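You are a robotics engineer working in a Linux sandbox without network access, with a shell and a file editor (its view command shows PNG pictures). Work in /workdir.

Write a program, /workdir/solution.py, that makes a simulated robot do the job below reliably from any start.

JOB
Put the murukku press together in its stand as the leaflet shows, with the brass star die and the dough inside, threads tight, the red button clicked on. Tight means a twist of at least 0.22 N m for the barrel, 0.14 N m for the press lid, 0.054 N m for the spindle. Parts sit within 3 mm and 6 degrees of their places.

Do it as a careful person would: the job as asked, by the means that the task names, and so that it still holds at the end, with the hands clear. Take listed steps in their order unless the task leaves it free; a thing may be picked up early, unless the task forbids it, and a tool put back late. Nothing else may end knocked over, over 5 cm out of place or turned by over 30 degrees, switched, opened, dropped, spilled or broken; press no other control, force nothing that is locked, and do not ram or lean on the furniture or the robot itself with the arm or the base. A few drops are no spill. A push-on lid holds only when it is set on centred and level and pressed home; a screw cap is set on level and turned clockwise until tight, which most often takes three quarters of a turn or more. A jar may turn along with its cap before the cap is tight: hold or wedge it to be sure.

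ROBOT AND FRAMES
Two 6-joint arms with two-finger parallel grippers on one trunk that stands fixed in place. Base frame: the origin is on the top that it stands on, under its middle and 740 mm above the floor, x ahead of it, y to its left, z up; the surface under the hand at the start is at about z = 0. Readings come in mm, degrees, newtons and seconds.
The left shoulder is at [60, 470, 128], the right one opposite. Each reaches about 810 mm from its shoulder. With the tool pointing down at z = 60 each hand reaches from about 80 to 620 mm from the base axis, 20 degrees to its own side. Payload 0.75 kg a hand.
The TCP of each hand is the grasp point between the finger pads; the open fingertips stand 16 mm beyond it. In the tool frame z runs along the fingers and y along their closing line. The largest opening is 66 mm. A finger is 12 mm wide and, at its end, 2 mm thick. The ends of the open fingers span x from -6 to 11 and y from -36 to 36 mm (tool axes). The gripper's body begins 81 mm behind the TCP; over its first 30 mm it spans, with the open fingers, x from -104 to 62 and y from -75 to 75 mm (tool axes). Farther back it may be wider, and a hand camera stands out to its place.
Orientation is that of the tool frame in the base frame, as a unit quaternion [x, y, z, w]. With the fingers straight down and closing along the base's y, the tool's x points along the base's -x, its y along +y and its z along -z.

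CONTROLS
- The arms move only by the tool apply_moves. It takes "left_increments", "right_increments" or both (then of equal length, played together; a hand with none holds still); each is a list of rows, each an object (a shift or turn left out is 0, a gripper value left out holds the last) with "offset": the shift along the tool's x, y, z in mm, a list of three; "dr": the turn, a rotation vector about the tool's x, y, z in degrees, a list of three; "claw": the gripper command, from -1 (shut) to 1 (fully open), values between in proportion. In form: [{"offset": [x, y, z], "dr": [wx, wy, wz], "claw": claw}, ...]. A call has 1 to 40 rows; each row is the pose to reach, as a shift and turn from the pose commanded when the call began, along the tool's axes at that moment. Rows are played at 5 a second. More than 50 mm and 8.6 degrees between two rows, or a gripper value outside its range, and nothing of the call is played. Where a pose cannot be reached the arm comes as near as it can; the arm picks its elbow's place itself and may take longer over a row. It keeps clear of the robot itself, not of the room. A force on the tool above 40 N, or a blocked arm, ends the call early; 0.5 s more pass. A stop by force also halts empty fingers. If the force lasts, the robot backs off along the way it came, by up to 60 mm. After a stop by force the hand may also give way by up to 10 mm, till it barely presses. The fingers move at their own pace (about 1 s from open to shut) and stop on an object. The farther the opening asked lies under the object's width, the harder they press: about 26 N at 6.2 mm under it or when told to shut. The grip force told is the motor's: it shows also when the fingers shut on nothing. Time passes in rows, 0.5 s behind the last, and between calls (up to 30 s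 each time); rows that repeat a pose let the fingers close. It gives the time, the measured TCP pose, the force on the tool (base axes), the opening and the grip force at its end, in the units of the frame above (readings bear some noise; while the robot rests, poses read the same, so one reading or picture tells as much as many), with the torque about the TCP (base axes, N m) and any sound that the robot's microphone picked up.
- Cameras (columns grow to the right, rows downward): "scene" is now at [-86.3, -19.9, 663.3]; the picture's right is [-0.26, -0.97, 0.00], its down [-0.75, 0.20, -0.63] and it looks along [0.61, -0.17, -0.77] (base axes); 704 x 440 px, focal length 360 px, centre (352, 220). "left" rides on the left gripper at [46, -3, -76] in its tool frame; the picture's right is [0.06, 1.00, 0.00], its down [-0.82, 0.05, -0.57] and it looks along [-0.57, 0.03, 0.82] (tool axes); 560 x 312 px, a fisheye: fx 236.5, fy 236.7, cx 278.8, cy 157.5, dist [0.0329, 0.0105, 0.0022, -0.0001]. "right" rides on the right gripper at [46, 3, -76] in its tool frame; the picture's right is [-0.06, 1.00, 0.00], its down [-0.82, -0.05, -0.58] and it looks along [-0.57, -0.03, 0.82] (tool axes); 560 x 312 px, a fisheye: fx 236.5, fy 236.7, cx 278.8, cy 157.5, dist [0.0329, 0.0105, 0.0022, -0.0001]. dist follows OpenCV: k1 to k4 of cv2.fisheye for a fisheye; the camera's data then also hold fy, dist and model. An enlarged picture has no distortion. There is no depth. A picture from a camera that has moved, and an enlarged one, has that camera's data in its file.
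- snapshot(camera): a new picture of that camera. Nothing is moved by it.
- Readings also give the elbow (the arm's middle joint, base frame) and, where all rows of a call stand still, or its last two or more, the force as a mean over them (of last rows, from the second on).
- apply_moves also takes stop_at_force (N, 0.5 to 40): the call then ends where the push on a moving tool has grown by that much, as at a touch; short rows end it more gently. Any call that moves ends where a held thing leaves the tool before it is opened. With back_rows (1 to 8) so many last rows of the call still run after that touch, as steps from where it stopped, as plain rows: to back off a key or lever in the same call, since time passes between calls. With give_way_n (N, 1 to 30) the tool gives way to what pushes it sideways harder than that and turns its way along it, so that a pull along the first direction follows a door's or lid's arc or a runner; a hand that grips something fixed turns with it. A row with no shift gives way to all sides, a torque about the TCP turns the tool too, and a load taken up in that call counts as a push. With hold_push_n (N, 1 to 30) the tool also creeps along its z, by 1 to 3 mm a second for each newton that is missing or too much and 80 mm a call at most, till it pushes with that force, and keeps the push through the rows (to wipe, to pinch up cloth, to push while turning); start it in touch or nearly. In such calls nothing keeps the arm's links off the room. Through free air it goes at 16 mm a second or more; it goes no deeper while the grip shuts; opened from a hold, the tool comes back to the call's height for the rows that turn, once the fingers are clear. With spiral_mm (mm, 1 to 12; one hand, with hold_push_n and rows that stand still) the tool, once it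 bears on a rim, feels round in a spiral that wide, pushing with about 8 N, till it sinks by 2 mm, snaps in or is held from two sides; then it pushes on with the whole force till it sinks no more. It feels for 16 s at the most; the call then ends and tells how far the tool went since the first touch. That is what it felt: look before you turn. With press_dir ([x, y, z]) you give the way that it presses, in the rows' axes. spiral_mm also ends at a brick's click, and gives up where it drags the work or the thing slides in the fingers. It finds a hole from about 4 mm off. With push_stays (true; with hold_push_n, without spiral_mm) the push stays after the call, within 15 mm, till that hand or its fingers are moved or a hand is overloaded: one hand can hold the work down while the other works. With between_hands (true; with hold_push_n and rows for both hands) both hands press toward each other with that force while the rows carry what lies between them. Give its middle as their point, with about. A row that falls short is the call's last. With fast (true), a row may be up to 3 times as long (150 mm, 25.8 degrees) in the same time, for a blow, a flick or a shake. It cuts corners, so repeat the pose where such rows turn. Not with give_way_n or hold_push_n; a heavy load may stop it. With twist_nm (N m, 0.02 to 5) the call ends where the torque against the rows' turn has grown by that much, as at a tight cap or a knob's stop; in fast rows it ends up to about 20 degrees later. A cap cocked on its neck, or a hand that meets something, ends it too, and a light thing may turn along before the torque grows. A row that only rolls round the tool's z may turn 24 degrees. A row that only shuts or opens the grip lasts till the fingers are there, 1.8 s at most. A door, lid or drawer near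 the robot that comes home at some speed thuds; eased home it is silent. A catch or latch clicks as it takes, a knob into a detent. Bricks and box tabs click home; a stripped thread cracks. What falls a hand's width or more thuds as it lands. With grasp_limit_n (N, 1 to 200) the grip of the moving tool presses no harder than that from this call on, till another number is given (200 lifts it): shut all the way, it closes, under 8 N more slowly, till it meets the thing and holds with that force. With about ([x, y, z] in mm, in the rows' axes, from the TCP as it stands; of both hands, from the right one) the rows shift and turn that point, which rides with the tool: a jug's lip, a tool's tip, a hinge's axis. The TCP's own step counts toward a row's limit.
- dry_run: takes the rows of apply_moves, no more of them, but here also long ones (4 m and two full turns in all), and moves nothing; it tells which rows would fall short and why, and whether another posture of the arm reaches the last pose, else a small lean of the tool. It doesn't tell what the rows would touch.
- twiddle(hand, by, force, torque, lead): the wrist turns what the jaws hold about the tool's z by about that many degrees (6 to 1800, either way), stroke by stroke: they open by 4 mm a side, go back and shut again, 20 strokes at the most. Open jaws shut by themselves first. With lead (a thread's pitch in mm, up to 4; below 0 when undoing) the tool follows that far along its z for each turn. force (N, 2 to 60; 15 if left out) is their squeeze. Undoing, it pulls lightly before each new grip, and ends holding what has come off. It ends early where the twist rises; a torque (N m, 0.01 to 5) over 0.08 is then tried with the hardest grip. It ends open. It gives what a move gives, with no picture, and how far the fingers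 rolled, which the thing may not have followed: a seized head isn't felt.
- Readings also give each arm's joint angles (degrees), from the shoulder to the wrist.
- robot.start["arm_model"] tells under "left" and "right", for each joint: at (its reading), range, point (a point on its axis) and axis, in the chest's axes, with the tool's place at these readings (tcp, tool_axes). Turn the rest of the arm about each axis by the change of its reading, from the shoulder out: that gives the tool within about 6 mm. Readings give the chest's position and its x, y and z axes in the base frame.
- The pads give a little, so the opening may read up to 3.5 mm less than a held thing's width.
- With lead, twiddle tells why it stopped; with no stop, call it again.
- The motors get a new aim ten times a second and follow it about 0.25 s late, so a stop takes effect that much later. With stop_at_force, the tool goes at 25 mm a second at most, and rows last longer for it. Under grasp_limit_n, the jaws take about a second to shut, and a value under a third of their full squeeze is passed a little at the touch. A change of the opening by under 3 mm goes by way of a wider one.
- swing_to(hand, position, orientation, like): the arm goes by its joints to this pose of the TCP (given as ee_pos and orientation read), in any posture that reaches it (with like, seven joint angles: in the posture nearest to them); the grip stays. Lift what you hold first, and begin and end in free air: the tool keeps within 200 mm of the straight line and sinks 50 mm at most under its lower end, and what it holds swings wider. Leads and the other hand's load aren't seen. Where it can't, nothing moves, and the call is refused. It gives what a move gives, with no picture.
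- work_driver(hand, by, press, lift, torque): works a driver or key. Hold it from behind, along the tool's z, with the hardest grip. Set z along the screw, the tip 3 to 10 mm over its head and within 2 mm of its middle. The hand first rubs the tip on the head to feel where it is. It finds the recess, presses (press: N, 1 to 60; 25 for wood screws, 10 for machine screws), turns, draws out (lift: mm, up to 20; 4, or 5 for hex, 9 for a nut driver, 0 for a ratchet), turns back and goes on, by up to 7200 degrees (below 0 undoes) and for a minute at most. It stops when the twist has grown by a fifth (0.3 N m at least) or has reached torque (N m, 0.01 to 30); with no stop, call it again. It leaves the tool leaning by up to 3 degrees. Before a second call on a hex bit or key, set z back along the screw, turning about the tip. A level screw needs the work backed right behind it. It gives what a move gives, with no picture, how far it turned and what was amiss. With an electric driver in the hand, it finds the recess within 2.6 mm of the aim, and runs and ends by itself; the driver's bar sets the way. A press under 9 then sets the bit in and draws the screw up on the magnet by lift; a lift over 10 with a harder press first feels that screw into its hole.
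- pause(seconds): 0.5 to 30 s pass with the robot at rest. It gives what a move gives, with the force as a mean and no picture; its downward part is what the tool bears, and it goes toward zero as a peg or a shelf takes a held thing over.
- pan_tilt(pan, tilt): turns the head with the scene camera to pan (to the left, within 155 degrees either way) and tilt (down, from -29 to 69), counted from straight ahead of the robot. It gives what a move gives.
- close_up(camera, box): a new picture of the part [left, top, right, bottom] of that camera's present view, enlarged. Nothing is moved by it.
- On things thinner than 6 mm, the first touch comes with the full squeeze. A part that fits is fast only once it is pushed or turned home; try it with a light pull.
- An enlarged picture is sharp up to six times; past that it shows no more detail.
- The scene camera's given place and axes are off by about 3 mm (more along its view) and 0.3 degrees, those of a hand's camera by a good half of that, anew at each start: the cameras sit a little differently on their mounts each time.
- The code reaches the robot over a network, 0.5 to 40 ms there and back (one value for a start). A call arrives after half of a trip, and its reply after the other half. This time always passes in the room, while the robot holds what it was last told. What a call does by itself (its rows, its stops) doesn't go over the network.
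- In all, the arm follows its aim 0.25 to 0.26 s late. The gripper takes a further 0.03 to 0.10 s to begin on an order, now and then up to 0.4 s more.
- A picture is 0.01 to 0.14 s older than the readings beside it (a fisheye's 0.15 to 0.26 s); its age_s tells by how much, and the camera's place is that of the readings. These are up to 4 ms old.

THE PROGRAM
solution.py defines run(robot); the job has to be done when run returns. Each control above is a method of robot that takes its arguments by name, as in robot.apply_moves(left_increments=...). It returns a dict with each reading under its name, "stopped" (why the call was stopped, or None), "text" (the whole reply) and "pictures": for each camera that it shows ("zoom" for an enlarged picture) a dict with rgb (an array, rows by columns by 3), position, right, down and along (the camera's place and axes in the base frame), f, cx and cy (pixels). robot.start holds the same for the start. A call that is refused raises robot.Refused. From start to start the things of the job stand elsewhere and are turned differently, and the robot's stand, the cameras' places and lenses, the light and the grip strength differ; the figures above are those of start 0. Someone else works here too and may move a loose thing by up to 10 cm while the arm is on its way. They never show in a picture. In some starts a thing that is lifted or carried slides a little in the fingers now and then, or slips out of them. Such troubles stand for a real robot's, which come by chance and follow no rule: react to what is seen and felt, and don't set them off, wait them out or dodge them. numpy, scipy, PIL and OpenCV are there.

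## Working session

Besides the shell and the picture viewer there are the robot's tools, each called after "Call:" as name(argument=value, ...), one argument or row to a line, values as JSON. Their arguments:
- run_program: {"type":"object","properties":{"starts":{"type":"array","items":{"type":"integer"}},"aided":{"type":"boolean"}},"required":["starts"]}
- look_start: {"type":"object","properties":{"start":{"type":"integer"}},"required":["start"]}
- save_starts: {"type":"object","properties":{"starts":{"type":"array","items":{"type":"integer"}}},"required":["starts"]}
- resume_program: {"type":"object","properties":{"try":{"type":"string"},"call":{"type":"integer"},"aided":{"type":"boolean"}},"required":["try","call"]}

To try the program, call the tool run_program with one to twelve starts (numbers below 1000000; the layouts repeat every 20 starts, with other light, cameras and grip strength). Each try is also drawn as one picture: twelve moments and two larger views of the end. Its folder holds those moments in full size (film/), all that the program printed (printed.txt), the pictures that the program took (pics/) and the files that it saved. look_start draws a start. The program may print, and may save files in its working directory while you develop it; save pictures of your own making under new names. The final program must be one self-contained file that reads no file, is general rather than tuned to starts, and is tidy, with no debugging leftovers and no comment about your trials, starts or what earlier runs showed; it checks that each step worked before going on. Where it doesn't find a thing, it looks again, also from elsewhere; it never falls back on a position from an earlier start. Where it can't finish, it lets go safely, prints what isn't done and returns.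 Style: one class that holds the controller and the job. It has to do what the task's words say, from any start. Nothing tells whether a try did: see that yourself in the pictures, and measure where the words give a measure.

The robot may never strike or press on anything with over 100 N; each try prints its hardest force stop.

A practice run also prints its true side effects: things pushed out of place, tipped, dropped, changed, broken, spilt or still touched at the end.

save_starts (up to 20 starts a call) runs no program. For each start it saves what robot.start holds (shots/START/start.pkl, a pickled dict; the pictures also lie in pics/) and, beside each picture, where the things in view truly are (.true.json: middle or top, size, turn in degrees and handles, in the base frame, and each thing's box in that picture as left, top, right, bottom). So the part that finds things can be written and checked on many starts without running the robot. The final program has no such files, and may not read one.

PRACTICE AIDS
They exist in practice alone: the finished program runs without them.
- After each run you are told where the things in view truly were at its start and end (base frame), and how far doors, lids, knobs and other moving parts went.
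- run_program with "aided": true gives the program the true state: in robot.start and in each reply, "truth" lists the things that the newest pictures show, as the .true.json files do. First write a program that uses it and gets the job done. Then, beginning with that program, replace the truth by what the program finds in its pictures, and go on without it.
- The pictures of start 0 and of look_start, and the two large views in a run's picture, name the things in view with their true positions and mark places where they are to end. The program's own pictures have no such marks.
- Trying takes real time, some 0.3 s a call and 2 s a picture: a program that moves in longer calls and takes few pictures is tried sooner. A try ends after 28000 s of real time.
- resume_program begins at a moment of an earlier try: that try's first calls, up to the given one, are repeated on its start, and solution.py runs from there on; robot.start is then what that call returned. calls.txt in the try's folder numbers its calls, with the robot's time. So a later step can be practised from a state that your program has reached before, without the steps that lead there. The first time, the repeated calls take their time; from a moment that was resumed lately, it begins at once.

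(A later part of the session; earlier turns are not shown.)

```bash
cd /workdir && sed -n 1,420p press.py
```

```text
"""Assemble the murukku press: model-based vision, closed-loop placing, checked steps.

Lengths are in mm, poses are 4 x 4 matrices in the base frame. A part's own frame has its
origin in the middle of its foot and z along its axis.
"""
import itertools
from functools import lru_cache
from types import SimpleNamespace

import cv2
import numpy as np
from scipy.linalg import block_diag
from scipy.spatial import ConvexHull
from scipy.spatial.transform import Rotation

# ---------------------------------------------------------------- poses

UP = np.array([0.0, 0.0, 1.0])


def shift(x=0.0, y=0.0, z=0.0):
    pose = np.eye(4)
    pose[:3, 3] = x, y, z
    return pose


def turn(axis, degrees):
    c, s = np.cos(np.radians(degrees)), np.sin(np.radians(degrees))
    i, j = (axis + 1) % 3, (axis + 2) % 3
    pose = np.eye(4)
    pose[i, i], pose[i, j], pose[j, i], pose[j, j] = c, -s, s, c
    return pose


def inv(pose):
    out = np.eye(4)
    out[:3, :3] = pose[:3, :3].T
    out[:3, 3] = -pose[:3, :3].T @ pose[:3, 3]
    return out


def carry(pose, points):
    return points @ pose[:3, :3].T + pose[:3, 3]


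def to_vector(pose):
    return np.r_[pose[:3, 3], cv2.Rodrigues(np.ascontiguousarray(pose[:3, :3]))[0].ravel()]


def from_vector(vector):
    pose = shift(*vector[:3])
    pose[:3, :3] = cv2.Rodrigues(np.array(vector[3:], float))[0]
    return pose


def between(a, b, share):
    return a @ from_vector(to_vector(inv(a) @ b) * share)


def apart(a, b):
    """Distance (mm) and angle (degrees) between two poses."""
    step = to_vector(inv(a) @ b)
    return np.linalg.norm(step[:3]), np.degrees(np.linalg.norm(step[3:]))


def yaw_of(pose):
    return np.degrees(np.arctan2(pose[1, 0] - pose[0, 1], pose[0, 0] + pose[1, 1]))


def tilt_of(pose):
    return np.degrees(np.arccos(np.clip(pose[2, 2], -1, 1)))


def pointing(heading, pitch):
    """Fingers down, leaning forward by pitch along heading, with the camera trailing."""
    return turn(2, heading) @ turn(1, 180 - pitch)


# ---------------------------------------------------------------- the arms

SIDE = {"left": -1, "right": 1}
JOINT_LOW = np.array([-170, -100, 24, -150, 14, -168.0])
JOINT_HIGH = np.array([170, 66, 172, 150, 122, 168.0])
STICTION = np.array([0.26, 0.7, 0.4, 0.13, 0.12, 0.25])    # degrees of aim that friction swallows
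MOST_SLACK = STICTION + 0.25
LASTING = np.array([0.9, 0.9, 1.0, 2.5, 2.5, 3.0, 6, 6, 6])          # how far the joints (degrees) and the
PASSING = np.array([0.15, 0.15, 0.2, 0.4, 0.4, 0.4, 0.8, 0.8, 0.8])  # shoulder (mm) lie off their readings
GIVE = np.array([0.6, 0.4, 0.3, 0.5, 0.5, 3.0])            # degrees that a joint yields to 1 N m
LEVER = np.array([9.0, 9.0, 7.0, 3.0, 3.5, 0.6])           # mm at the fingers for a degree


def shoulder(hand):
    return np.array([60.0, -470.0 * SIDE[hand], 128.0])


def link_frames(hand, joints):
    """The frames of the six joints and, last, of the tool."""
    side, frames = SIDE[hand], [shift(*shoulder(hand))]
    links = (((0, 0, 0), 2, side), ((0, 0, 0), 1, 1), ((59.55, 0, 300), 1, 1),
             ((0, 0, 200), 2, side), ((0, 0, 100), 1, 1), ((0, 0, 199.75), 2, side))
    for (offset, axis, sense), angle in zip(links, joints):
        frames.append(frames[-1] @ shift(*offset) @ turn(axis, sense * angle))
    return frames[1:]


def tool_pose(hand, joints):
    return link_frames(hand, joints)[-1]


def joints_for(hand, pose):
    """Elbow-up joint angles for a tool pose; beyond reach the elbow comes out straight."""
    side, upper, fore = SIDE[hand], np.hypot(59.55, 300), 300.0
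    crook = np.arctan2(59.55, 300)
    x, y, z = pose[:3, 3] - 199.75 * pose[:3, 2] - shoulder(hand)
    bend = np.arccos(np.clip((x * x + y * y + z * z - upper ** 2 - fore ** 2) / (2 * upper * fore), -1, 1))
    lift = np.arctan2(np.hypot(x, y), z) - np.arctan2(fore * np.sin(bend), upper + fore * np.cos(bend)) - crook
    waist = np.arctan2(y, x)
    wrist = (turn(2, np.degrees(waist)) @ turn(1, np.degrees(lift + bend + crook)))[:3, :3].T @ pose[:3, :3]
    return np.degrees([side * waist, lift, bend + crook, side * np.arctan2(wrist[1, 2], wrist[0, 2]),
                       np.arccos(np.clip(wrist[2, 2], -1, 1)), side * np.arctan2(wrist[2, 1], -wrist[2, 0])])


# ---------------------------------------------------------------- shapes

def cone(radius, z0, z1, top=None, x=0.0, hole=False):
    top = radius if top is None else top
    rim = np.exp(2j * np.pi * np.arange(20) / 20)
    corners = [(x + r * c.real, r * c.imag, z) for r, z in ((radius, z0), (top, z1)) for c in rim]
    return SimpleNamespace(planes=None, rims=((radius, z0), (top, z1)), x=x, hole=hole, corners=np.array(corners))


def hull(corners, hole=False):
    corners = np.array(corners, float)
    solid = ConvexHull(corners)
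    creases = [corners[np.delete(face, k)] for i, face in enumerate(solid.simplices)
               for k, j in enumerate(solid.neighbors[i])
               if j > i and solid.equations[i, :3] @ solid.equations[j, :3] < 0.97]
    return SimpleNamespace(planes=np.unique(solid.equations.round(4), axis=0), creases=creases,
                           hole=hole, corners=corners)


def hexagon(flats, z0, z1, top=None, hole=False):
    rim = np.exp(1j * np.radians(30 + 60 * np.arange(6))) / np.sqrt(3)
    return hull([(c.real, c.imag, z) for width, z in ((flats, z0), (top or flats, z1)) for c in width * rim], hole)


def box(xs, ys, zs):
    return hull([(x, y, z) for x in xs for y in ys for z in zs])


@lru_cache(maxsize=128)
def fingers(opening):
    corners = ((-1.5, 0, 16.7), (8.4, 0, 16.7), (-1.5, 1.7, 16.7), (8.4, 1.7, 16.7), (-24, 6.3, -45), (21, 6.3, -45),
               (-18, 30, -45), (22, 32, -42), (26, 6, -62), (26, 34, -62), (-24, 6, -81), (-24, 34, -81),
               (20, 6, -81), (20, 34, -81))
    return [hull([(x, side * (y + opening / 2), z) for x, y, z in corners]) for side in (1, -1)]


def finger_outline(opening):
    """The straight edges of the fingers that their own camera sees against the background."""
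    lines = (((8.0, 0, 16.85), (-1.0, 0, 16.85)), ((-2.5, 0.24, 14.4), (-24.04, 6.28, -45)),
             ((8.8, 2.45, 15.0), (14.9, 16.8, -16.3)))
    creases = [(np.array(line) + [0, opening / 2, 0]) * [1, side, 1] for line in lines for side in (1, -1)]
    return [SimpleNamespace(planes=np.array([[0, 0, 0, 1e3]]), creases=creases, hole=False,
                            corners=np.vstack(creases))]


PALM = [box((-22, 20), (-75, 75), (-115, -81)), box((36, 62), (-12, 12), (-96, -72)),
        box((-106, -20), (-25, 25), (-145, -83)), box((-28, 28), (-30, 30), (-225, -111))]
FOREARM = box((-32, 32), (-36, 36), (-200, 125))
DIE = [cone(23.5, 0, 3)]
SHAPES = {
    "board": [box((-200, 330), (-440, 440), (-12, 0))],
    "leaflet": [hull([(x, y, z) for y in (-210, 210) for x, z in ((-96, 0), (96, 0), (96, 265), (85, 265))])],
    "mat": [cone(40, 0, 2)],
    "pedestal": [cone(12, 0, 12)],
    "holder": [cone(12.5, 0, 25), cone(6.5, 0, 25, hole=True)],
    "stand": [cone(70, 0, 15), cone(70, 15, 18, 67), cone(39, 18, 26), cone(39, 26, 28, 37),
              hexagon(55, 18, 28, hole=True)],
    "sev die": DIE,
    "ribbon die": DIE,
    "cup": [hexagon(54, 0, 22.8), hexagon(54, 22.8, 24, 51.6), cone(24.4, 22.8, 24, 25.6, hole=True),
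            cone(24.4, 13, 22.8, hole=True), cone(18.4, 0, 13, hole=True)],
    "star die": DIE,
    "barrel": [cone(24, 0.5, 94.3), cone(24, 94.3, 95, 23.3), cone(22, 0, 95, hole=True)],
    "dough": [cone(19, 2.5, 57.5)],
    "piston": [cone(20.5, 0.5, 10), cone(20.5, 10, 11, 19.5), cone(8, 11, 30.7), cone(8, 30.7, 32, 6.7)],
    "lid": [cone(28.4, 0.5, 14, 28.1), cone(11, 14, 28), cone(5.5, 26.3, 28, 7, hole=True),
            cone(5.5, 9, 26.3, hole=True)],
    "spindle": [cone(5, 0, 60.5), cone(11.1, 60.5, 71), cone(11.1, 71, 72, 10), hexagon(9, 72, 82.4),
                hexagon(9, 82.4, 84, 7), cone(3, 84, 93), cone(3, 93, 94, 2)],
    "crank": [cone(11, 0.1, 11.9), box((10, 70), (-6, 6), (4, 8)), cone(5, 9, 19.5, 9.9, x=64),
              cone(9.9, 19.5, 32, 11.5, x=64), cone(11.5, 32, 40.5, 10.6, x=64), cone(10.6, 40.5, 47, 7, x=64),
              hexagon(9.9, 0, 11.9, hole=True)],
    "button": [cone(9, 0, 12.8), cone(9, 12.8, 16, 6)],
}


def inside(shape, points, grow=0.0):
    filled = np.zeros(points.shape[:-1], bool)
    for solid in shape:
        margin = -grow if solid.hole else grow
        if solid.planes is not None:
            hit = (points @ solid.planes[:, :3].T + solid.planes[:, 3]).max(-1) < margin
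        else:
            (r0, z0), (r1, z1) = solid.rims
            z = points[..., 2]
            radius = r0 + (r1 - r0) * np.clip((z - z0) / (z1 - z0), 0, 1)
            ends = abs(margin) if solid.hole else max(margin, 0.0)
            off_axis = np.hypot(points[..., 0] - solid.x, points[..., 1])
            hit = (z > z0 - ends) & (z < z1 + ends) & (off_axis < radius + margin)
        filled = filled & ~hit if solid.hole else filled | hit
    return filled


def corners_of(shape):
    return np.vstack([solid.corners for solid in shape if not solid.hole])


def edge_points(shape, eye, step):
    """Points, with their directions, on the creases of a shape and on its limbs as seen from eye."""
    points, directions, done = [np.zeros((0, 3))], [np.zeros((0, 3))], set()

    def add_line(a, b):
        length = np.linalg.norm(b - a)
        count = int(length / step)
        points.append(a + np.outer((np.arange(count) + 0.5) / max(count, 1), b - a))
        directions.append(np.tile((b - a) / length, (count, 1)))

    for solid in shape:
        if solid.planes is not None:
            for a, b in solid.creases:
                add_line(a, b)
            continue
        for radius, z in solid.rims:
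            if (radius, z, solid.x) not in done:
                done.add((radius, z, solid.x))
                count = max(12, int(2 * np.pi * radius / step))
                rim = np.exp(2j * np.pi * np.arange(count) / count)
                points.append(np.c_[solid.x + radius * rim.real, radius * rim.imag, np.full(count, z)])
                directions.append(np.c_[-rim.imag, rim.real, np.zeros(count)])
        (r0, z0), (r1, z1) = solid.rims
        toward = complex(eye[0] - solid.x, eye[1])
        cosine = (r0 + (r1 - r0) * (eye[2] - z0) / (z1 - z0)) / (abs(toward) + 1e-9)
        if not solid.hole and abs(cosine) < 1:
            for c in np.exp(1j * (np.angle(toward) + np.array([1, -1]) * np.arccos(cosine))):
                add_line(*[np.array([solid.x + r * c.real, r * c.imag, z]) for r, z in solid.rims])
    return np.vstack(points), np.vstack(directions)


def hidden(points, eye, shape, pose, grow):
    """Which points a shape hides from the eye."""
    local = carry(inv(pose), points)
    sight = carry(inv(pose), eye) - local
    length = np.linalg.norm(sight, axis=1)
    sight = sight / length[:, None] + 1e-12
    corners, pad = corners_of(shape), max(grow, 0.0)
    a, b = (corners.min(0) - pad - local) / sight, (corners.max(0) + pad - local) / sight
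    enter, leave = np.maximum(np.minimum(a, b).max(1), 0.5), np.minimum(np.maximum(a, b).min(1), length)
    crossing = np.flatnonzero(leave > enter)
    out = np.zeros(len(points), bool)
    if len(crossing):
        along = enter[crossing, None] + np.outer((leave - enter)[crossing], np.linspace(0, 1, 32) ** 1.4)
        out[crossing] = inside(shape, local[crossing, None] + along[..., None] * sight[crossing, None], grow).any(1)
    return out


def skin(shape, step):
    """Points all over the outside of a shape, for clearance checks."""
    solids = [solid for solid in shape if not solid.hole]
    return np.vstack([edge_points(solids, np.array(eye), step)[0] for eye in ((1e4, 0, 0), (0, 1e4, 0))])


WRAPS = {name: hull(corners_of(shape)) for name, shape in SHAPES.items()}
SKINS = {name: skin(shape, 30.0 if name in ("board", "leaflet") else 7.0) for name, shape in SHAPES.items()}
SKINS["leaflet"] = np.array([(x, y, 265 * (x + 96) / 181) for x in range(-96, 90, 15) for y in range(-210, 211, 21)])
COLOURS = {"stand": "black", "barrel": "brass", "lid": "brass", "cup": "brass", "piston": "brass", "star die": "brass",
           "dough": "pale", "spindle": "steel", "crank": "wood", "button": "red"}


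def painted(name):
    """The solids of a part that bear its colour."""
    return SHAPES[name][2:6] if name == "crank" else SHAPES[name]


def core(shape):
    """Points scattered through the inside of a shape."""
    corners = corners_of(shape)
    points = np.random.default_rng(0).uniform(corners.min(0), corners.max(0), (2000, 3))
    return points[inside(shape, points)][:80]


CORES = {name: core(painted(name)) for name in COLOURS}


# ---------------------------------------------------------------- pictures

def camera_pose(picture):
    u, _, v = np.linalg.svd(np.c_[picture["right"], picture["down"], picture["along"]])
    pose = shift(*picture["position"])
    pose[:3, :3] = u @ v
    return pose


def project(picture, camera, points):
    camera = camera.astype(points.dtype)
    local = (points - camera[:3, 3]) @ camera[:3, :3]
    if picture.get("dist") is None:
        plane = local[..., :2] / np.maximum(local[..., 2:], 1e-3)
    else:
        off_axis = np.maximum(np.hypot(local[..., 0], local[..., 1]), 1e-9)
        angle = np.arctan2(off_axis, local[..., 2])
        bent = angle * np.polyval(np.array([*picture["dist"][::-1], 1], points.dtype), angle ** 2)
        plane = local[..., :2] * (bent / off_axis)[..., None]
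    return plane * [picture["f"], picture.get("fy") or picture["f"]] + [picture["cx"] - 0.5, picture["cy"] - 0.5]


def sight_lines(picture, camera, pixels):
    plane = (np.asarray(pixels, float) - [picture["cx"] - 0.5, picture["cy"] - 0.5]) / picture["f"]
    bent = np.maximum(np.linalg.norm(plane, axis=-1, keepdims=True), 1e-9)
    if picture.get("dist") is None:
        angle = np.arctan(bent)
    else:
        angle = bent
        for _ in range(8):
            angle = bent / np.polyval([*picture["dist"][::-1], 1.0], angle ** 2)
    return np.concatenate([plane * np.sin(angle) / bent, np.cos(angle)], -1) @ camera[:3, :3].T


def at_height(picture, camera, pixels, z):
    lines = sight_lines(picture, camera, pixels)
    return camera[:3, 3] + lines * (z - camera[2, 3]) / np.minimum(lines[..., 2:], -1e-3)


def in_view(picture, pixels):
    height, width = picture["rgb"].shape[:2]
    seen = (pixels > 3).all(-1) & (pixels[..., 0] < width - 4) & (pixels[..., 1] < height - 4)
    if picture.get("dist") is not None:
        seen &= np.linalg.norm(pixels - [picture["cx"], picture["cy"]], axis=-1) < 1.12 * picture["f"]
    return seen


def visible_edges(picture, camera, shape, pose, screens=(), spacing=4.0):
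    """The edge points of a shape that a picture should show; screens are (shape, pose, margin)."""
    eye = camera[:3, 3]
    step = np.clip(spacing * np.linalg.norm(eye - pose[:3, 3]) / picture["f"], 0.6, 10.0)
    points, directions = edge_points(shape, carry(inv(pose), eye), step)
    points, directions = carry(pose, points), directions @ pose[:3, :3].T
    keep = in_view(picture, project(picture, camera, points))
    for screen in [(shape, pose, -0.15), *screens]:
        points, directions = points[keep], directions[keep]
        keep = ~hidden(points, eye, *screen) if len(points) else np.zeros(0, bool)
    return points[keep], directions[keep]


def smooth(picture):
    if "smooth" not in picture:
        picture["smooth"] = cv2.GaussianBlur(16 * np.sqrt(picture["rgb"].astype(np.float32) + 8), (0, 0), 0.7)
    return picture["smooth"]


def edge_normals(picture, camera, points, directions):
    pixels = project(picture, camera, points)
    along = project(picture, camera, points + 0.1 * directions) - pixels
    along /= np.linalg.norm(along, axis=1, keepdims=True) + 1e-12
    return pixels, np.c_[-along[:, 1], along[:, 0]]


def nearest_edges(picture, pixels, normals, reach):
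    """Offset along each normal to the likeliest edge within reach pixels, and that edge's strength."""
    steps = np.arange(-np.ceil(reach) - 2, np.ceil(reach) + 3)
    profile = 0
    for side in (-1.5, 0.0, 1.5):
        grid = (pixels + side * normals[:, ::-1] * [1, -1])[:, None] + steps[:, None] * normals[:, None]
        profile = profile + cv2.remap(smooth(picture), grid.astype(np.float32), None, cv2.INTER_LINEAR,
                                      borderMode=cv2.BORDER_REPLICATE) / 3
    slope = np.linalg.norm(profile[:, 2:] - profile[:, :-2], axis=2) / 2
    before, here, after, steps = slope[:, :-2], slope[:, 1:-1], slope[:, 2:], steps[2:-2]
    merit = np.sqrt(np.minimum(here, 40)) * np.exp(-0.5 * (steps / (0.7 * reach)) ** 2)
    merit *= (here > before) & (here >= after) & (here > 2.0)
    best = np.arange(len(pixels)), merit.argmax(1)
    offset = steps[best[1]] + 0.5 * (before - after)[best] / np.minimum((before - 2 * here + after)[best], -1e-6)
    found = merit[best] > 0
    return offset * found, here[best] * found


def edge_support(picture, pixels, normals, spread):
    """How well the picture bears out edges of these normals, give or take spread pixels (0 to 1 each)."""
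    shrink = max(1.0, spread / 3)
    key = "support", round(spread)
    if key not in picture:
        small = cv2.resize(smooth(picture), None, fx=1 / shrink, fy=1 / shrink, interpolation=cv2.INTER_AREA)
        dx, dy = cv2.Sobel(small, -1, 1, 0, scale=1 / 8), cv2.Sobel(small, -1, 0, 1, scale=1 / 8)
        xx, xy, yy = (dx * dx).sum(2), (dx * dy).sum(2), (dy * dy).sum(2)
        power = [np.sqrt(np.abs(xx * c.real ** 2 + 2 * xy * c.real * c.imag + yy * c.imag ** 2))
                 for c in np.exp(1j * np.pi * np.arange(8) / 8).tolist()]
        maps = []
        for k in range(8):
            clear = np.maximum(power[k] - 1.2 * power[k - 4], 0)
            clear = clear / (clear + 5)
            if spread > 2:
                clear = cv2.dilate(clear, np.ones((3, 3), np.uint8))
            maps.append(cv2.GaussianBlur(clear, (0, 0), 0.8))
        picture[key] = np.array(maps), shrink
    maps, shrink = picture[key]
    sector = np.round(np.arctan2(normals[..., 1], normals[..., 0]) * 8 / np.pi).astype(int) % 8
    at = ((pixels + 0.5) / shrink).astype(int)
    return maps[sector, np.clip(at[..., 1], 0, maps.shape[1] - 1), np.clip(at[..., 0], 0, maps.shape[2] - 1)]


def leeway(mm, degrees):
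    """Root of a pose's covariance, from standard deviations along and about its axes."""
    return np.diag(np.r_[np.broadcast_to(mm, 3), np.radians(np.broadcast_to(degrees, 3))] + 1e-6)


def unknown(pose, mm=0.0, degrees=0.0):
    """A pose to be fitted, with how far it may be off along and about its own axes."""
    return SimpleNamespace(pose=pose.copy(), prior=pose.copy(), spread=leeway(mm, degrees), doubt=None)
```

```bash
cd /workdir && sed -n 420,860p press.py
```

```text
def surprise(link):
    """How far a fitted pose lies from its prior, in standard deviations."""
    return np.linalg.solve(link.spread, to_vector(inv(link.prior) @ link.pose))


def product(chain):
    pose = np.eye(4)
    for link in chain:
        pose = pose @ getattr(link, "pose", link)
    return pose


def fit_edges(pictures, eye, bodies, screens, reaches):
    """Fit the unknown links in the chains of the eye and the bodies to the edges in the pictures.

    bodies maps names to (shape, chain), screens lists (shape, chain, margin) that only hide things,
    reaches gives the search width in mm for each round. Returns for each body the share of its
    edge points that were met and their number.
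    """
    chains = [eye] + [chain for _, chain in bodies.values()]
    links = list({id(link): link for chain in chains for link in chain if hasattr(link, "pose")}.values())
    column = {id(link): 6 * k for k, link in enumerate(links)}
    spread = block_diag(*[link.spread for link in links])
    samples, tally = {}, {}
    for round_, reach in enumerate(reaches):
        normal_matrix = np.eye(len(spread))
        pull = -np.concatenate([surprise(link) for link in links])
        camera = product(eye)
        poses = {name: product(chain) for name, (_, chain) in bodies.items()}
        tally = {name: np.zeros(2) for name in bodies}
        for k, picture in enumerate(pictures):
            for name, (shape, chain) in bodies.items():
                pose = poses[name]
                if round_ % 4 == 0:
                    others = [(bodies[other][0], poses[other], -0.15) for other in bodies if other != name]
                    others += [(solid, product(place), margin) for solid, place, margin in screens]
                    points, directions = visible_edges(picture, camera, shape, pose, others)
                    samples[k, name] = carry(inv(pose), points), directions @ pose[:3, :3]
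                if len(samples[k, name][0]) < 5:
                    continue
                points, directions = carry(pose, samples[k, name][0]), samples[k, name][1] @ pose[:3, :3].T
                scale = picture["f"] / np.linalg.norm(points - camera[:3, 3], axis=1).mean()
                width = np.clip(reach * scale, 2.0, 30.0)
                pixels, normals = edge_normals(picture, camera, points, directions)
                offset, strength = nearest_edges(picture, pixels, normals, width)
                moved = project(picture, camera, points[:, None] + 0.01 * np.eye(3)) - pixels[:, None]
                gain = (moved * normals[:, None]).sum(2) / 0.01
                jacobian = np.zeros((len(points), len(spread)))
                for links_here, sense in ((chain, 1), (eye, -1)):
                    for depth, link in enumerate(links_here):
                        if id(link) in column:
                            frame = product(links_here[:depth + 1])
                            twist = np.c_[gain @ frame[:3, :3], np.cross(points - frame[:3, 3], gain) @ frame[:3, :3]]
                            jacobian[:, column[id(link)]:column[id(link)] + 6] += sense * twist
                jacobian = jacobian @ spread
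                weight = strength / (strength + 6) / (1 + (offset / (0.4 * width)) ** 2)
                weight /= (0.3 ** 2 + (0.1 * scale) ** 2) * (1 + len(points) / 40)
                normal_matrix += (jacobian.T * weight) @ jacobian
                pull += (jacobian.T * weight) @ offset
                tally[name] += ((strength > 0) & (np.abs(offset) < max(1.2, 0.6 * scale))).sum(), len(points)
        doubt = np.linalg.inv(normal_matrix)
        step = spread @ doubt @ pull
        for link in links:
            own = slice(column[id(link)], column[id(link)] + 6)
            link.pose, link.doubt = link.pose @ from_vector(step[own]), doubt[own, own]
    return {name: (met / max(count, 1), int(count)) for name, (met, count) in tally.items()}


def best_move(views, camera, frame, spread, tries=1500):
    """The rigid move of some edges that fits the pictures best.

    views lists each picture with the (points, directions) of each thing in it. The move is drawn in
    the given frame, with the given leeway, and narrowed down round the best draws.
    """
    eye, random = inv(frame) @ camera, np.random.default_rng(0)
    free = np.diag(spread) > 1e-5
    draws, marks = random.normal(size=(tries, 6)) * free, []

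    def seen(picture, local, draws):
        moves = draws @ spread.T
        turned = local @ Rotation.from_rotvec(moves[:, 3:]).as_matrix().transpose(0, 2, 1)
        return project(picture, eye, (turned + moves[:, None, :3]).astype(np.float32))

    for picture, edges in views:
        weight = np.concatenate([np.full(len(points), 1 / (len(points) + 30)) for points, _ in edges])
        if len(weight) >= 8:
            some = np.linspace(0, len(weight) - 1, min(len(weight), 260)).astype(int)
            points, directions = (np.vstack(column)[some] for column in zip(*edges))
            pixels, normals = edge_normals(picture, camera, points, directions)
            local = carry(inv(frame), points)
            scatter = np.median(np.linalg.norm(seen(picture, local, draws[:40]) - pixels, axis=2))
            marks.append((picture, local, normals, scatter, weight[some] / weight[some].sum()))
    if not marks:
        return np.eye(4)
    for width in (0.4, 0.2, 0.1, 0.05):
        merit = np.mean([edge_support(picture, seen(picture, local, draws), normals, max(2.0, 0.9 * width * scatter))
                         @ weight for picture, local, normals, scatter, weight in marks], axis=0)
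        order = np.argsort(0.003 * (draws ** 2).sum(1) - merit)
        best = draws[order[0]]
        draws = np.repeat(draws[order[:int(width * 100)]], int(tries / width / 170), axis=0)
        draws += 0.8 * width * random.normal(size=draws.shape) * free * random.random((len(draws), 1))
    return frame @ from_vector(spread @ best) @ inv(frame)


def ramp(values, low, high):
    return np.clip((values - low) / (high - low), 0, 1)


def tint(picture, colour):
    """How much each pixel has that colour (0 to 1), judged against the pale ground."""
    if "tints" not in picture:
        logs = np.log(cv2.GaussianBlur(picture["rgb"], (0, 0), 1).astype(np.float32) + 6)
        some = logs[::6, ::6].reshape(-1, 3)
        red, green, blue = (logs - np.median(some[some[:, 1] > np.median(some[:, 1])], axis=0)).transpose(2, 0, 1)
        warm, rich = red - green, green - blue
        yellow = ramp(rich - warm, 0.08, 0.2) * ramp(warm, -0.2, -0.12)
        glare = ramp(picture["rgb"][..., 0].astype(np.float32), 235, 250)
        grey = ramp(np.abs(warm) + np.abs(rich), 0.3, 0.2)
        contrast = ramp(cv2.morphologyEx(green, cv2.MORPH_GRADIENT, np.ones((9, 9))), 0.1, 0.25)
        picture["tints"] = {
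            "brass": yellow * np.maximum(0.3 + 0.7 * ramp(rich, 0.4, 0.6), glare),
            "pale": yellow * ramp(rich, 0.65, 0.45),
            "wood": ramp(warm, 0.15, 0.24) * ramp(rich, 0.08, 0.16) * ramp(rich - warm, 0.3, 0.15),
            "red": ramp(warm - rich, 0.25, 0.45),
            "glare": glare,
            "black": grey * ramp(green, -0.55, -0.75),
            "steel": cv2.dilate(ramp(blue - red, 0.03, 0.08) * ramp(green, -0.7, -0.45), np.ones((5, 5))) * contrast}
    return picture["tints"][colour]


def resampled(picture, lens, size):
    """A pinhole picture as another lens at the same place would give it."""
    scale = lens["f"] / picture["f"]
    offset = [lens[key] - 0.5 - scale * (picture[key] - 0.5) for key in ("cx", "cy")]
    return cv2.warpAffine(picture["rgb"], np.c_[scale * np.eye(2), offset], size, borderMode=cv2.BORDER_REPLICATE)


def attitudes(name, tilt):
    """The ways in which a part may be turned when it is tipped by that tilt."""
    yaws = range(0, 360, 10 if name in ("crank", "spindle") else 20) if tilt % 180 or name == "crank" else [0]
    spins = range(0, 60, 20 if tilt % 180 else 10) if name in ("cup", "stand") else [0]
    return [turn(2, yaw) @ turn(0, tilt) @ turn(2, spin) for yaw, spin in itertools.product(yaws, spins)]


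def outline_of(picture, camera, corners):
    return cv2.convexHull(project(picture, camera, corners).astype(np.float32))[:, 0]


def sample(image, pixels):
    at = np.round(pixels).astype(int)
    return image[np.clip(at[..., 1], 0, image.shape[0] - 1), np.clip(at[..., 0], 0, image.shape[1] - 1)]


def slide_over(picture, camera, name, pose, moves, free):
    """How well a part's edges and colour are met (about 0 to 1) when its image is moved by each of the moves.

    Only the free pixels count, and for the colour only those without glare.
    """
    points, directions = visible_edges(picture, camera, SHAPES[name], pose, spacing=7.0)
    if len(points) < 8:
        return np.zeros(len(moves))
    pixels, normals = edge_normals(picture, camera, points, directions)
    core = carry(pose, CORES[name])
    inner = project(picture, camera, core)
    rim = outline_of(picture, camera, carry(pose, corners_of(painted(name))))
    rim = np.vstack([rim, (rim + np.roll(rim, 1, 0)) / 2]) - inner.mean(0)
    margin = 3 * picture["f"] / np.linalg.norm(core[0] - camera[:3, 3])
    halo = inner.mean(0) + rim * (1 + margin / np.linalg.norm(rim, axis=1, keepdims=True))

    pixels, inner, halo = (places + moves[:, None] for places in (pixels, inner, halo))

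    def mean(values, counted):
        return (values * counted).sum(1) / (0.8 * counted + 0.2).sum(1)

    colour = tint(picture, COLOURS[name])
    telling = np.maximum(sample(colour, inner), 1 - sample(tint(picture, "glare"), inner))
    edges = mean(edge_support(picture, pixels, normals, 3), sample(free, pixels))
    fill = mean(sample(colour, inner), sample(free, inner) * telling)
    spill = mean(sample(colour, halo), sample(free, halo))
    return edges * fill * (1 - 0.7 * spill) / 0.6


# ---------------------------------------------------------------- the job

BOARD_TOP = 12.0
PINCH = np.array([3.0, 0.0, 12.0])      # where the finger ends hold a thing, in the tool frame
ANY, SIXTHS = range(0, 360, 10), range(0, 360, 60)
FITTINGS = {"leaflet": (233, 200, 0), "mat": (-100, -150, 0), "holder": (20, -250, 0), "pedestal": (30, 250, 0),
            "ribbon die": (30, 170, 12), "sev die": (30, 330, 12)}      # on the board, from the stand


def hold(height, width, sides=ANY, x=0.0):
    """Where a part is pinched, how wide it is there and from which headings."""
    return SimpleNamespace(site=shift(x, 0, height), width=width, sides=sides)


def step(onto, rest, hover, down, sunk, grasp, toppled, turns=ANY, steepest=50, righting=None, squeeze=200, lean=5,
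         match=0.72):
    """How a part goes in. rest is where its foot comes to lie over the stand's foot; from there it is aimed at the
    height hover, lowered toward down and taken as entered below sunk. toppled lists the tilts it may be found at;
    lean is the tilt in degrees that it may seem to have in its place, match the share of its edges that a close
    look has to bear out.
    """
    return SimpleNamespace(**locals())


def thread(height, depth, opening, pitch, travel, stop, tight):
    """Where the fingers turn a part, the rise in twist that ends a stroke, and the twist that is read, with the
    wrist's friction of about 0.11 N m in it, when the part is surely tight.
    """
    return SimpleNamespace(**locals())


STEPS = {
    "cup": step("stand", 18, 14, 4, 7, hold(18, 54, range(30, 360, 60)), (18, 90), SIXTHS, 40),
    "star die": step("cup", 31, 17, None, None, hold(1, 47), (20,), steepest=30, lean=10),
    "barrel": step("cup", 40, 6, -1, 2.5, hold(80, 48), (90,), righting=hold(62, 48)),
    "dough": step("barrel", 34, 100, 55, 70, hold(52, 38), (90,), righting=hold(38, 38), squeeze=12, lean=15),
    "piston": step("barrel", 94, 39, 15, 25, hold(24, 16), (20, 40, 120), steepest=40, lean=10),
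    "lid": step("barrel", 125, 7, -1, 2.5, hold(22.5, 22), (22,)),
    "spindle": step("lid", 147, 3, -2, 2.5, hold(65, 22), (84,), steepest=60),
    "crank": step("spindle", 203, 26, 16, 19.5, hold(7, 22, [0]), (88, -88), SIXTHS, 30, hold(29, 23, x=64),
                  lean=12, match=0.6),
    "button": step("spindle", 215, 14, 4, 7.5, hold(10, 18), (90,), lean=12),
}
THREADS = {"barrel": thread(75, 5, 64, 2.0, 6, 0.12, 0.41), "lid": thread(4, 8, 66, 2.0, 6, 0.10, 0.34),
           "spindle": thread(61, -8, 36, 4.0, 16, 0.05, 0.24)}
RUN_HOME = 0.26         # N m of twist that the wrist's friction alone never reads
FIRST_TURN = 44.0       # degrees by which the hand that brings the spindle starts its thread


class PressAssembler:
    """Drives the robot and does the job. A step that does not go as planned raises a RuntimeError."""

    def __init__(self, robot):
        self.robot = robot
        self.things = {}
        self.built = ["stand"]
        self.turned = dict.fromkeys(STEPS, 0.0)
        self.fast = set()           # parts that may be joined to the press, and must not be pulled
        self.guessed = False        # whether the barrel has lain on its side, so that its foot is a guess
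        self.dead_ends = []         # poses of parts that a close look has refuted, or that allow no grip
        self.taken_from = {}
        self.arms = {hand: SimpleNamespace(error=np.zeros(18), doubt=np.diag(np.r_[LASTING, PASSING] ** 2), joints=None,
                                           slack=np.zeros(6), mount=None, held=None, grip=None, width=0.0, parked=False)
                     for hand in SIDE}
        self.lenses = robot.start["pictures"]
        self.note(robot.start)
        for hand, arm in self.arms.items():
            arm.mount = inv(self.pose(hand)) @ camera_pose(self.lenses[hand])

    # ------------------------------------------------------------ moving

    def note(self, reply):
        """Take in the readings of a reply."""
        self.reply = reply
        for hand, arm in self.arms.items():
            read = shift(*reply[hand + "_ee_pos"])
            read[:3, :3] = Rotation.from_quat(reply[hand + "_orientation"]).as_matrix()
            joints = joints_for(hand, read)
            if arm.joints is not None:
                way = np.abs(joints - arm.joints) @ LEVER
                self.forget(hand, np.exp(-way / 200), min(way / 8, 0.4))
            arm.joints, arm.opening = joints, reply[hand + "_gripper_width"]
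            if arm.held == "button" and any(sound in reply["text"] for sound in ("snap", "click")):
                self.fast.add("button")
            if arm.held == "button" and "heard: pop" in reply["text"]:
                self.fast.discard("button")
        return reply

    def forget(self, hand, kept, fresh):
        """Let the passing part of the arm's error, the play in its gears, fade and take on new doubt."""
        arm, fade = self.arms[hand], np.repeat([1.0, kept], 9)
        arm.error = arm.error * fade
        arm.doubt = arm.doubt * np.outer(fade, fade)
        arm.doubt[9:, 9:] += np.diag(PASSING ** 2) * max(1 - kept ** 2, fresh ** 2)

    def pose(self, hand, more=0.0):
        """Where the tool truly is, as well as that is known."""
        arm = self.arms[hand]
        error = arm.error[:9] + arm.error[9:] + more
        return shift(*error[6:]) @ tool_pose(hand, arm.joints + error[:6])

    def reading(self, hand, pose):
        """What the joints read when the tool is truly at pose."""
        error = self.arms[hand].error[:9] + self.arms[hand].error[9:]
        return joints_for(hand, shift(*-error[6:]) @ pose) - error[:6]

    def belief(self, hand):
        """The tool's pose as an unknown to be fitted; its gain leads from the fit back to the arm's error."""
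        arm, link = self.arms[hand], unknown(self.pose(hand))
        effect = np.array([to_vector(inv(link.pose) @ self.pose(hand, 0.01 * step)) / 0.01 for step in np.eye(9)]).T
        effect = np.c_[effect, effect]
        link.spread = np.linalg.cholesky(effect @ arm.doubt @ effect.T + leeway(0.1, 0.02) ** 2)
        link.gain = np.linalg.solve(link.spread, effect @ arm.doubt).T
        return link

    def learn(self, hand, link):
        arm = self.arms[hand]
        arm.error = arm.error + link.gain @ surprise(link)
        arm.doubt = arm.doubt - link.gain @ (np.eye(6) - link.doubt) @ link.gain.T

    def move(self, hand, *goals, speed=40.0, opening=None, touch=False):
        """Go through the goals on straight lines, at speed mm a row; touch tells that the hand may be held up."""
        path = [self.pose(hand)]
        for goal in goals:
            mm, degrees = apart(path[-1], goal)
            count = int(np.ceil(max(mm / speed, degrees / min(7.0, max(2.0, speed / 4)), 1)))
            path += [between(path[-1], goal, k / count) for k in range(1, count + 1)]
        if apart(path[-2], path[-1])[0] > 12:
            path.insert(-1, between(path[-2], path[-1], 0.75))
        self.play(hand, [self.reading(hand, pose) for pose in path[1:]], opening, touch)

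    def play(self, hand, steps, opening=None, touch=False):
        """Go through joint readings, aiming past the joints' friction. The arm's slack is how far its aim leads."""
        arm = self.arms[hand]
        before, last, slack = arm.joints, arm.joints, np.clip(arm.slack, -MOST_SLACK, MOST_SLACK)
        aim = last_aim = tool_pose(hand, before + arm.slack)
        rows = []
        for joints in steps:
            moving = np.abs(joints - last) * LEVER > 0.2
            slack = np.where(moving, np.sign(joints - last) * STICTION, slack)
            last = np.where(moving, joints, last)
            goal = tool_pose(hand, joints + slack)
            mm, degrees = apart(last_aim, goal)
            count = int(np.ceil(max(mm / 49, degrees / 8.4, 1)))
            for k in range(1, count + 1):
                change = to_vector(inv(aim) @ between(last_aim, goal, k / count))
                rows.append({"offset": change[:3].tolist(), "dr": np.degrees(change[3:]).tolist()})
            last_aim = goal
        if len(rows) > 40:
            self.play(hand, steps[:len(steps) // 2], opening, True)
            return self.play(hand, steps[len(steps) // 2:], opening, touch)
        if opening is not None:
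            rows[0]["claw"] = float(np.clip(opening / 33 - 1, -1, 1))
        stopped = self.send(hand, rows)
        if arm.held and arm.opening < arm.width - 4:
            raise RuntimeError(f"the {self.slipped(hand)} has slipped")
        if stopped:
            raise RuntimeError(f"the {hand} arm was {stopped}")
        cut_short = "out of reach" in self.reply["text"]
        arm.slack = np.zeros(6) if cut_short else steps[-1] + slack - arm.joints
        if cut_short or not touch:
            if apart(tool_pose(hand, steps[-1]), tool_pose(hand, arm.joints))[0] > 35:
                raise RuntimeError(f"the {hand} arm does not get where it should")
            unsure = 0.9 if np.abs(steps[-1] - before).max() > 8 else 0.5
            arm.slack = np.clip(arm.slack + unsure * (slack - arm.slack), -MOST_SLACK, MOST_SLACK)

    def slipped(self, hand):
        """Note that the held part has left the fingers, or hangs in them by its thin end; returns its name."""
        arm = self.arms[hand]
        name, arm.held = arm.held, None
        if name == "spindle" and arm.opening > 3:
            drop = (89 if arm.opening < 7 else 78) - carry(inv(arm.grip), PINCH)[2]
            arm.grip, arm.width = arm.grip @ shift(0, 0, -drop), arm.opening
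            if (self.pose(hand) @ arm.grip)[2, 3] > BOARD_TOP + 22:
                arm.held = name
        return name

    def send(self, hand, rows, **options):
        """Play rows as they are; returns why they were stopped, if they were."""
        arm = self.arms[hand]
        stopped = self.note(self.robot.apply_moves(**{hand + "_increments": rows}, **options))["stopped"]
        arm.parked = False
        if stopped:
            arm.slack = np.zeros(6)
        return stopped

    def calm(self, hand):
        """Wait till the arm is at rest, since a picture is older than the readings beside it."""
        arm = self.arms[hand]
        for _ in range(6):
            before, aim = self.pose(hand), arm.joints + arm.slack
            self.note(self.robot.pause(seconds=0.5))
            arm.slack = aim - arm.joints
            if apart(before, self.pose(hand))[0] < 0.5:
                break

    def settle(self, hand, goal, point=PINCH, within=0.6, height=2.0, tries=6):
        """Aim at the goal over again till the readings put a point of the hand there; tells whether they do."""
        for k in range(tries + 1):
            miss = carry(self.pose(hand), point) - carry(goal, point)
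            if np.hypot(*miss[:2]) < within and abs(miss[2]) < height:
                return True
            if k < tries:
                self.move(hand, goal, speed=8)
        return False

    @staticmethod
    def leaning(hand, joints, force):
        """The aim that makes an arm at these joint readings lean straight down with that force."""
        frames = link_frames(hand, joints)
        pinch = carry(frames[-1], PINCH)
        axes = [SIDE[hand] * frame[:3, 2] if k in (0, 3, 5) else frame[:3, 1] for k, frame in enumerate(frames)]
        torques = np.array([axis @ np.cross(pinch - frame[:3, 3], -UP) for axis, frame in zip(axes, frames)]) / 1000
        return joints + force * torques * GIVE

    def bear(self, hand, force):
        """Lean straight down with that force; 0 eases off."""
        self.play(hand, [self.leaning(hand, self.arms[hand].joints, force)] * 3, touch=True)

    def roll(self, hand, degrees, stride=24.0, **options):
        """Turn the last joint alone, clockwise; returns why it was stopped, if it was."""
        count = max(int(np.ceil(abs(degrees) / stride)), 1)
        return self.send(hand, [{"dr": [0, 0, degrees * k / count]} for k in range(1, count + 1)], **options)

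    def rolled(self, hand):
        return SIDE[hand] * self.arms[hand].joints[5]

    def jaws(self, hand, opening, **options):
        slack = self.arms[hand].slack
        self.send(hand, [{"claw": float(np.clip(opening / 33 - 1, -1, 1))}], **options)
        self.arms[hand].slack = slack

    # ------------------------------------------------------------ finding the parts

    def overview(self):
        """One sharp picture of the whole work place, pieced together from enlarged ones."""
        self.note(self.robot.pan_tilt(pan=0, tilt=57))
        wide = self.wide_picture("scene")
        height, width = wide["rgb"].shape[:2]
        whole = dict(wide, rgb=np.zeros((2 * height, 3 * width, 3), np.uint8), f=1150.0, cx=1.5 * width, cy=height)
        for row, column in np.ndindex(2, 3):
            tile = dict(f=whole["f"], cx=whole["cx"] - column * width, cy=whole["cy"] - row * height)
            corners = np.array([[0, 0], [width, height]]) - [tile["cx"], tile["cy"]]
            frame = corners * wide["f"] / tile["f"] + [wide["cx"], wide["cy"]] + [[-1], [2]]
            zoom = self.robot.close_up(camera="scene", box=[int(v) for v in frame.ravel()])["pictures"]["zoom"]
            sharp, blurred = (resampled(picture, tile, (width, height)) for picture in (zoom, wide))
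            gain = np.median((blurred[::8, ::8] + 1.0) / (sharp[::8, ::8] + 1.0), axis=(0, 1))
            top, left = row * height, column * width
            whole["rgb"][top:top + height, left:left + width] = np.minimum(sharp * gain, 255)
        return whole

    def survey(self):
        """Find the board, with all that is fixed on it, and the loose parts from the head's camera."""
        for hand in SIDE:
            self.park(hand)
        picture = self.overview()
        self.find_parts(picture, self.find_board(picture))
```

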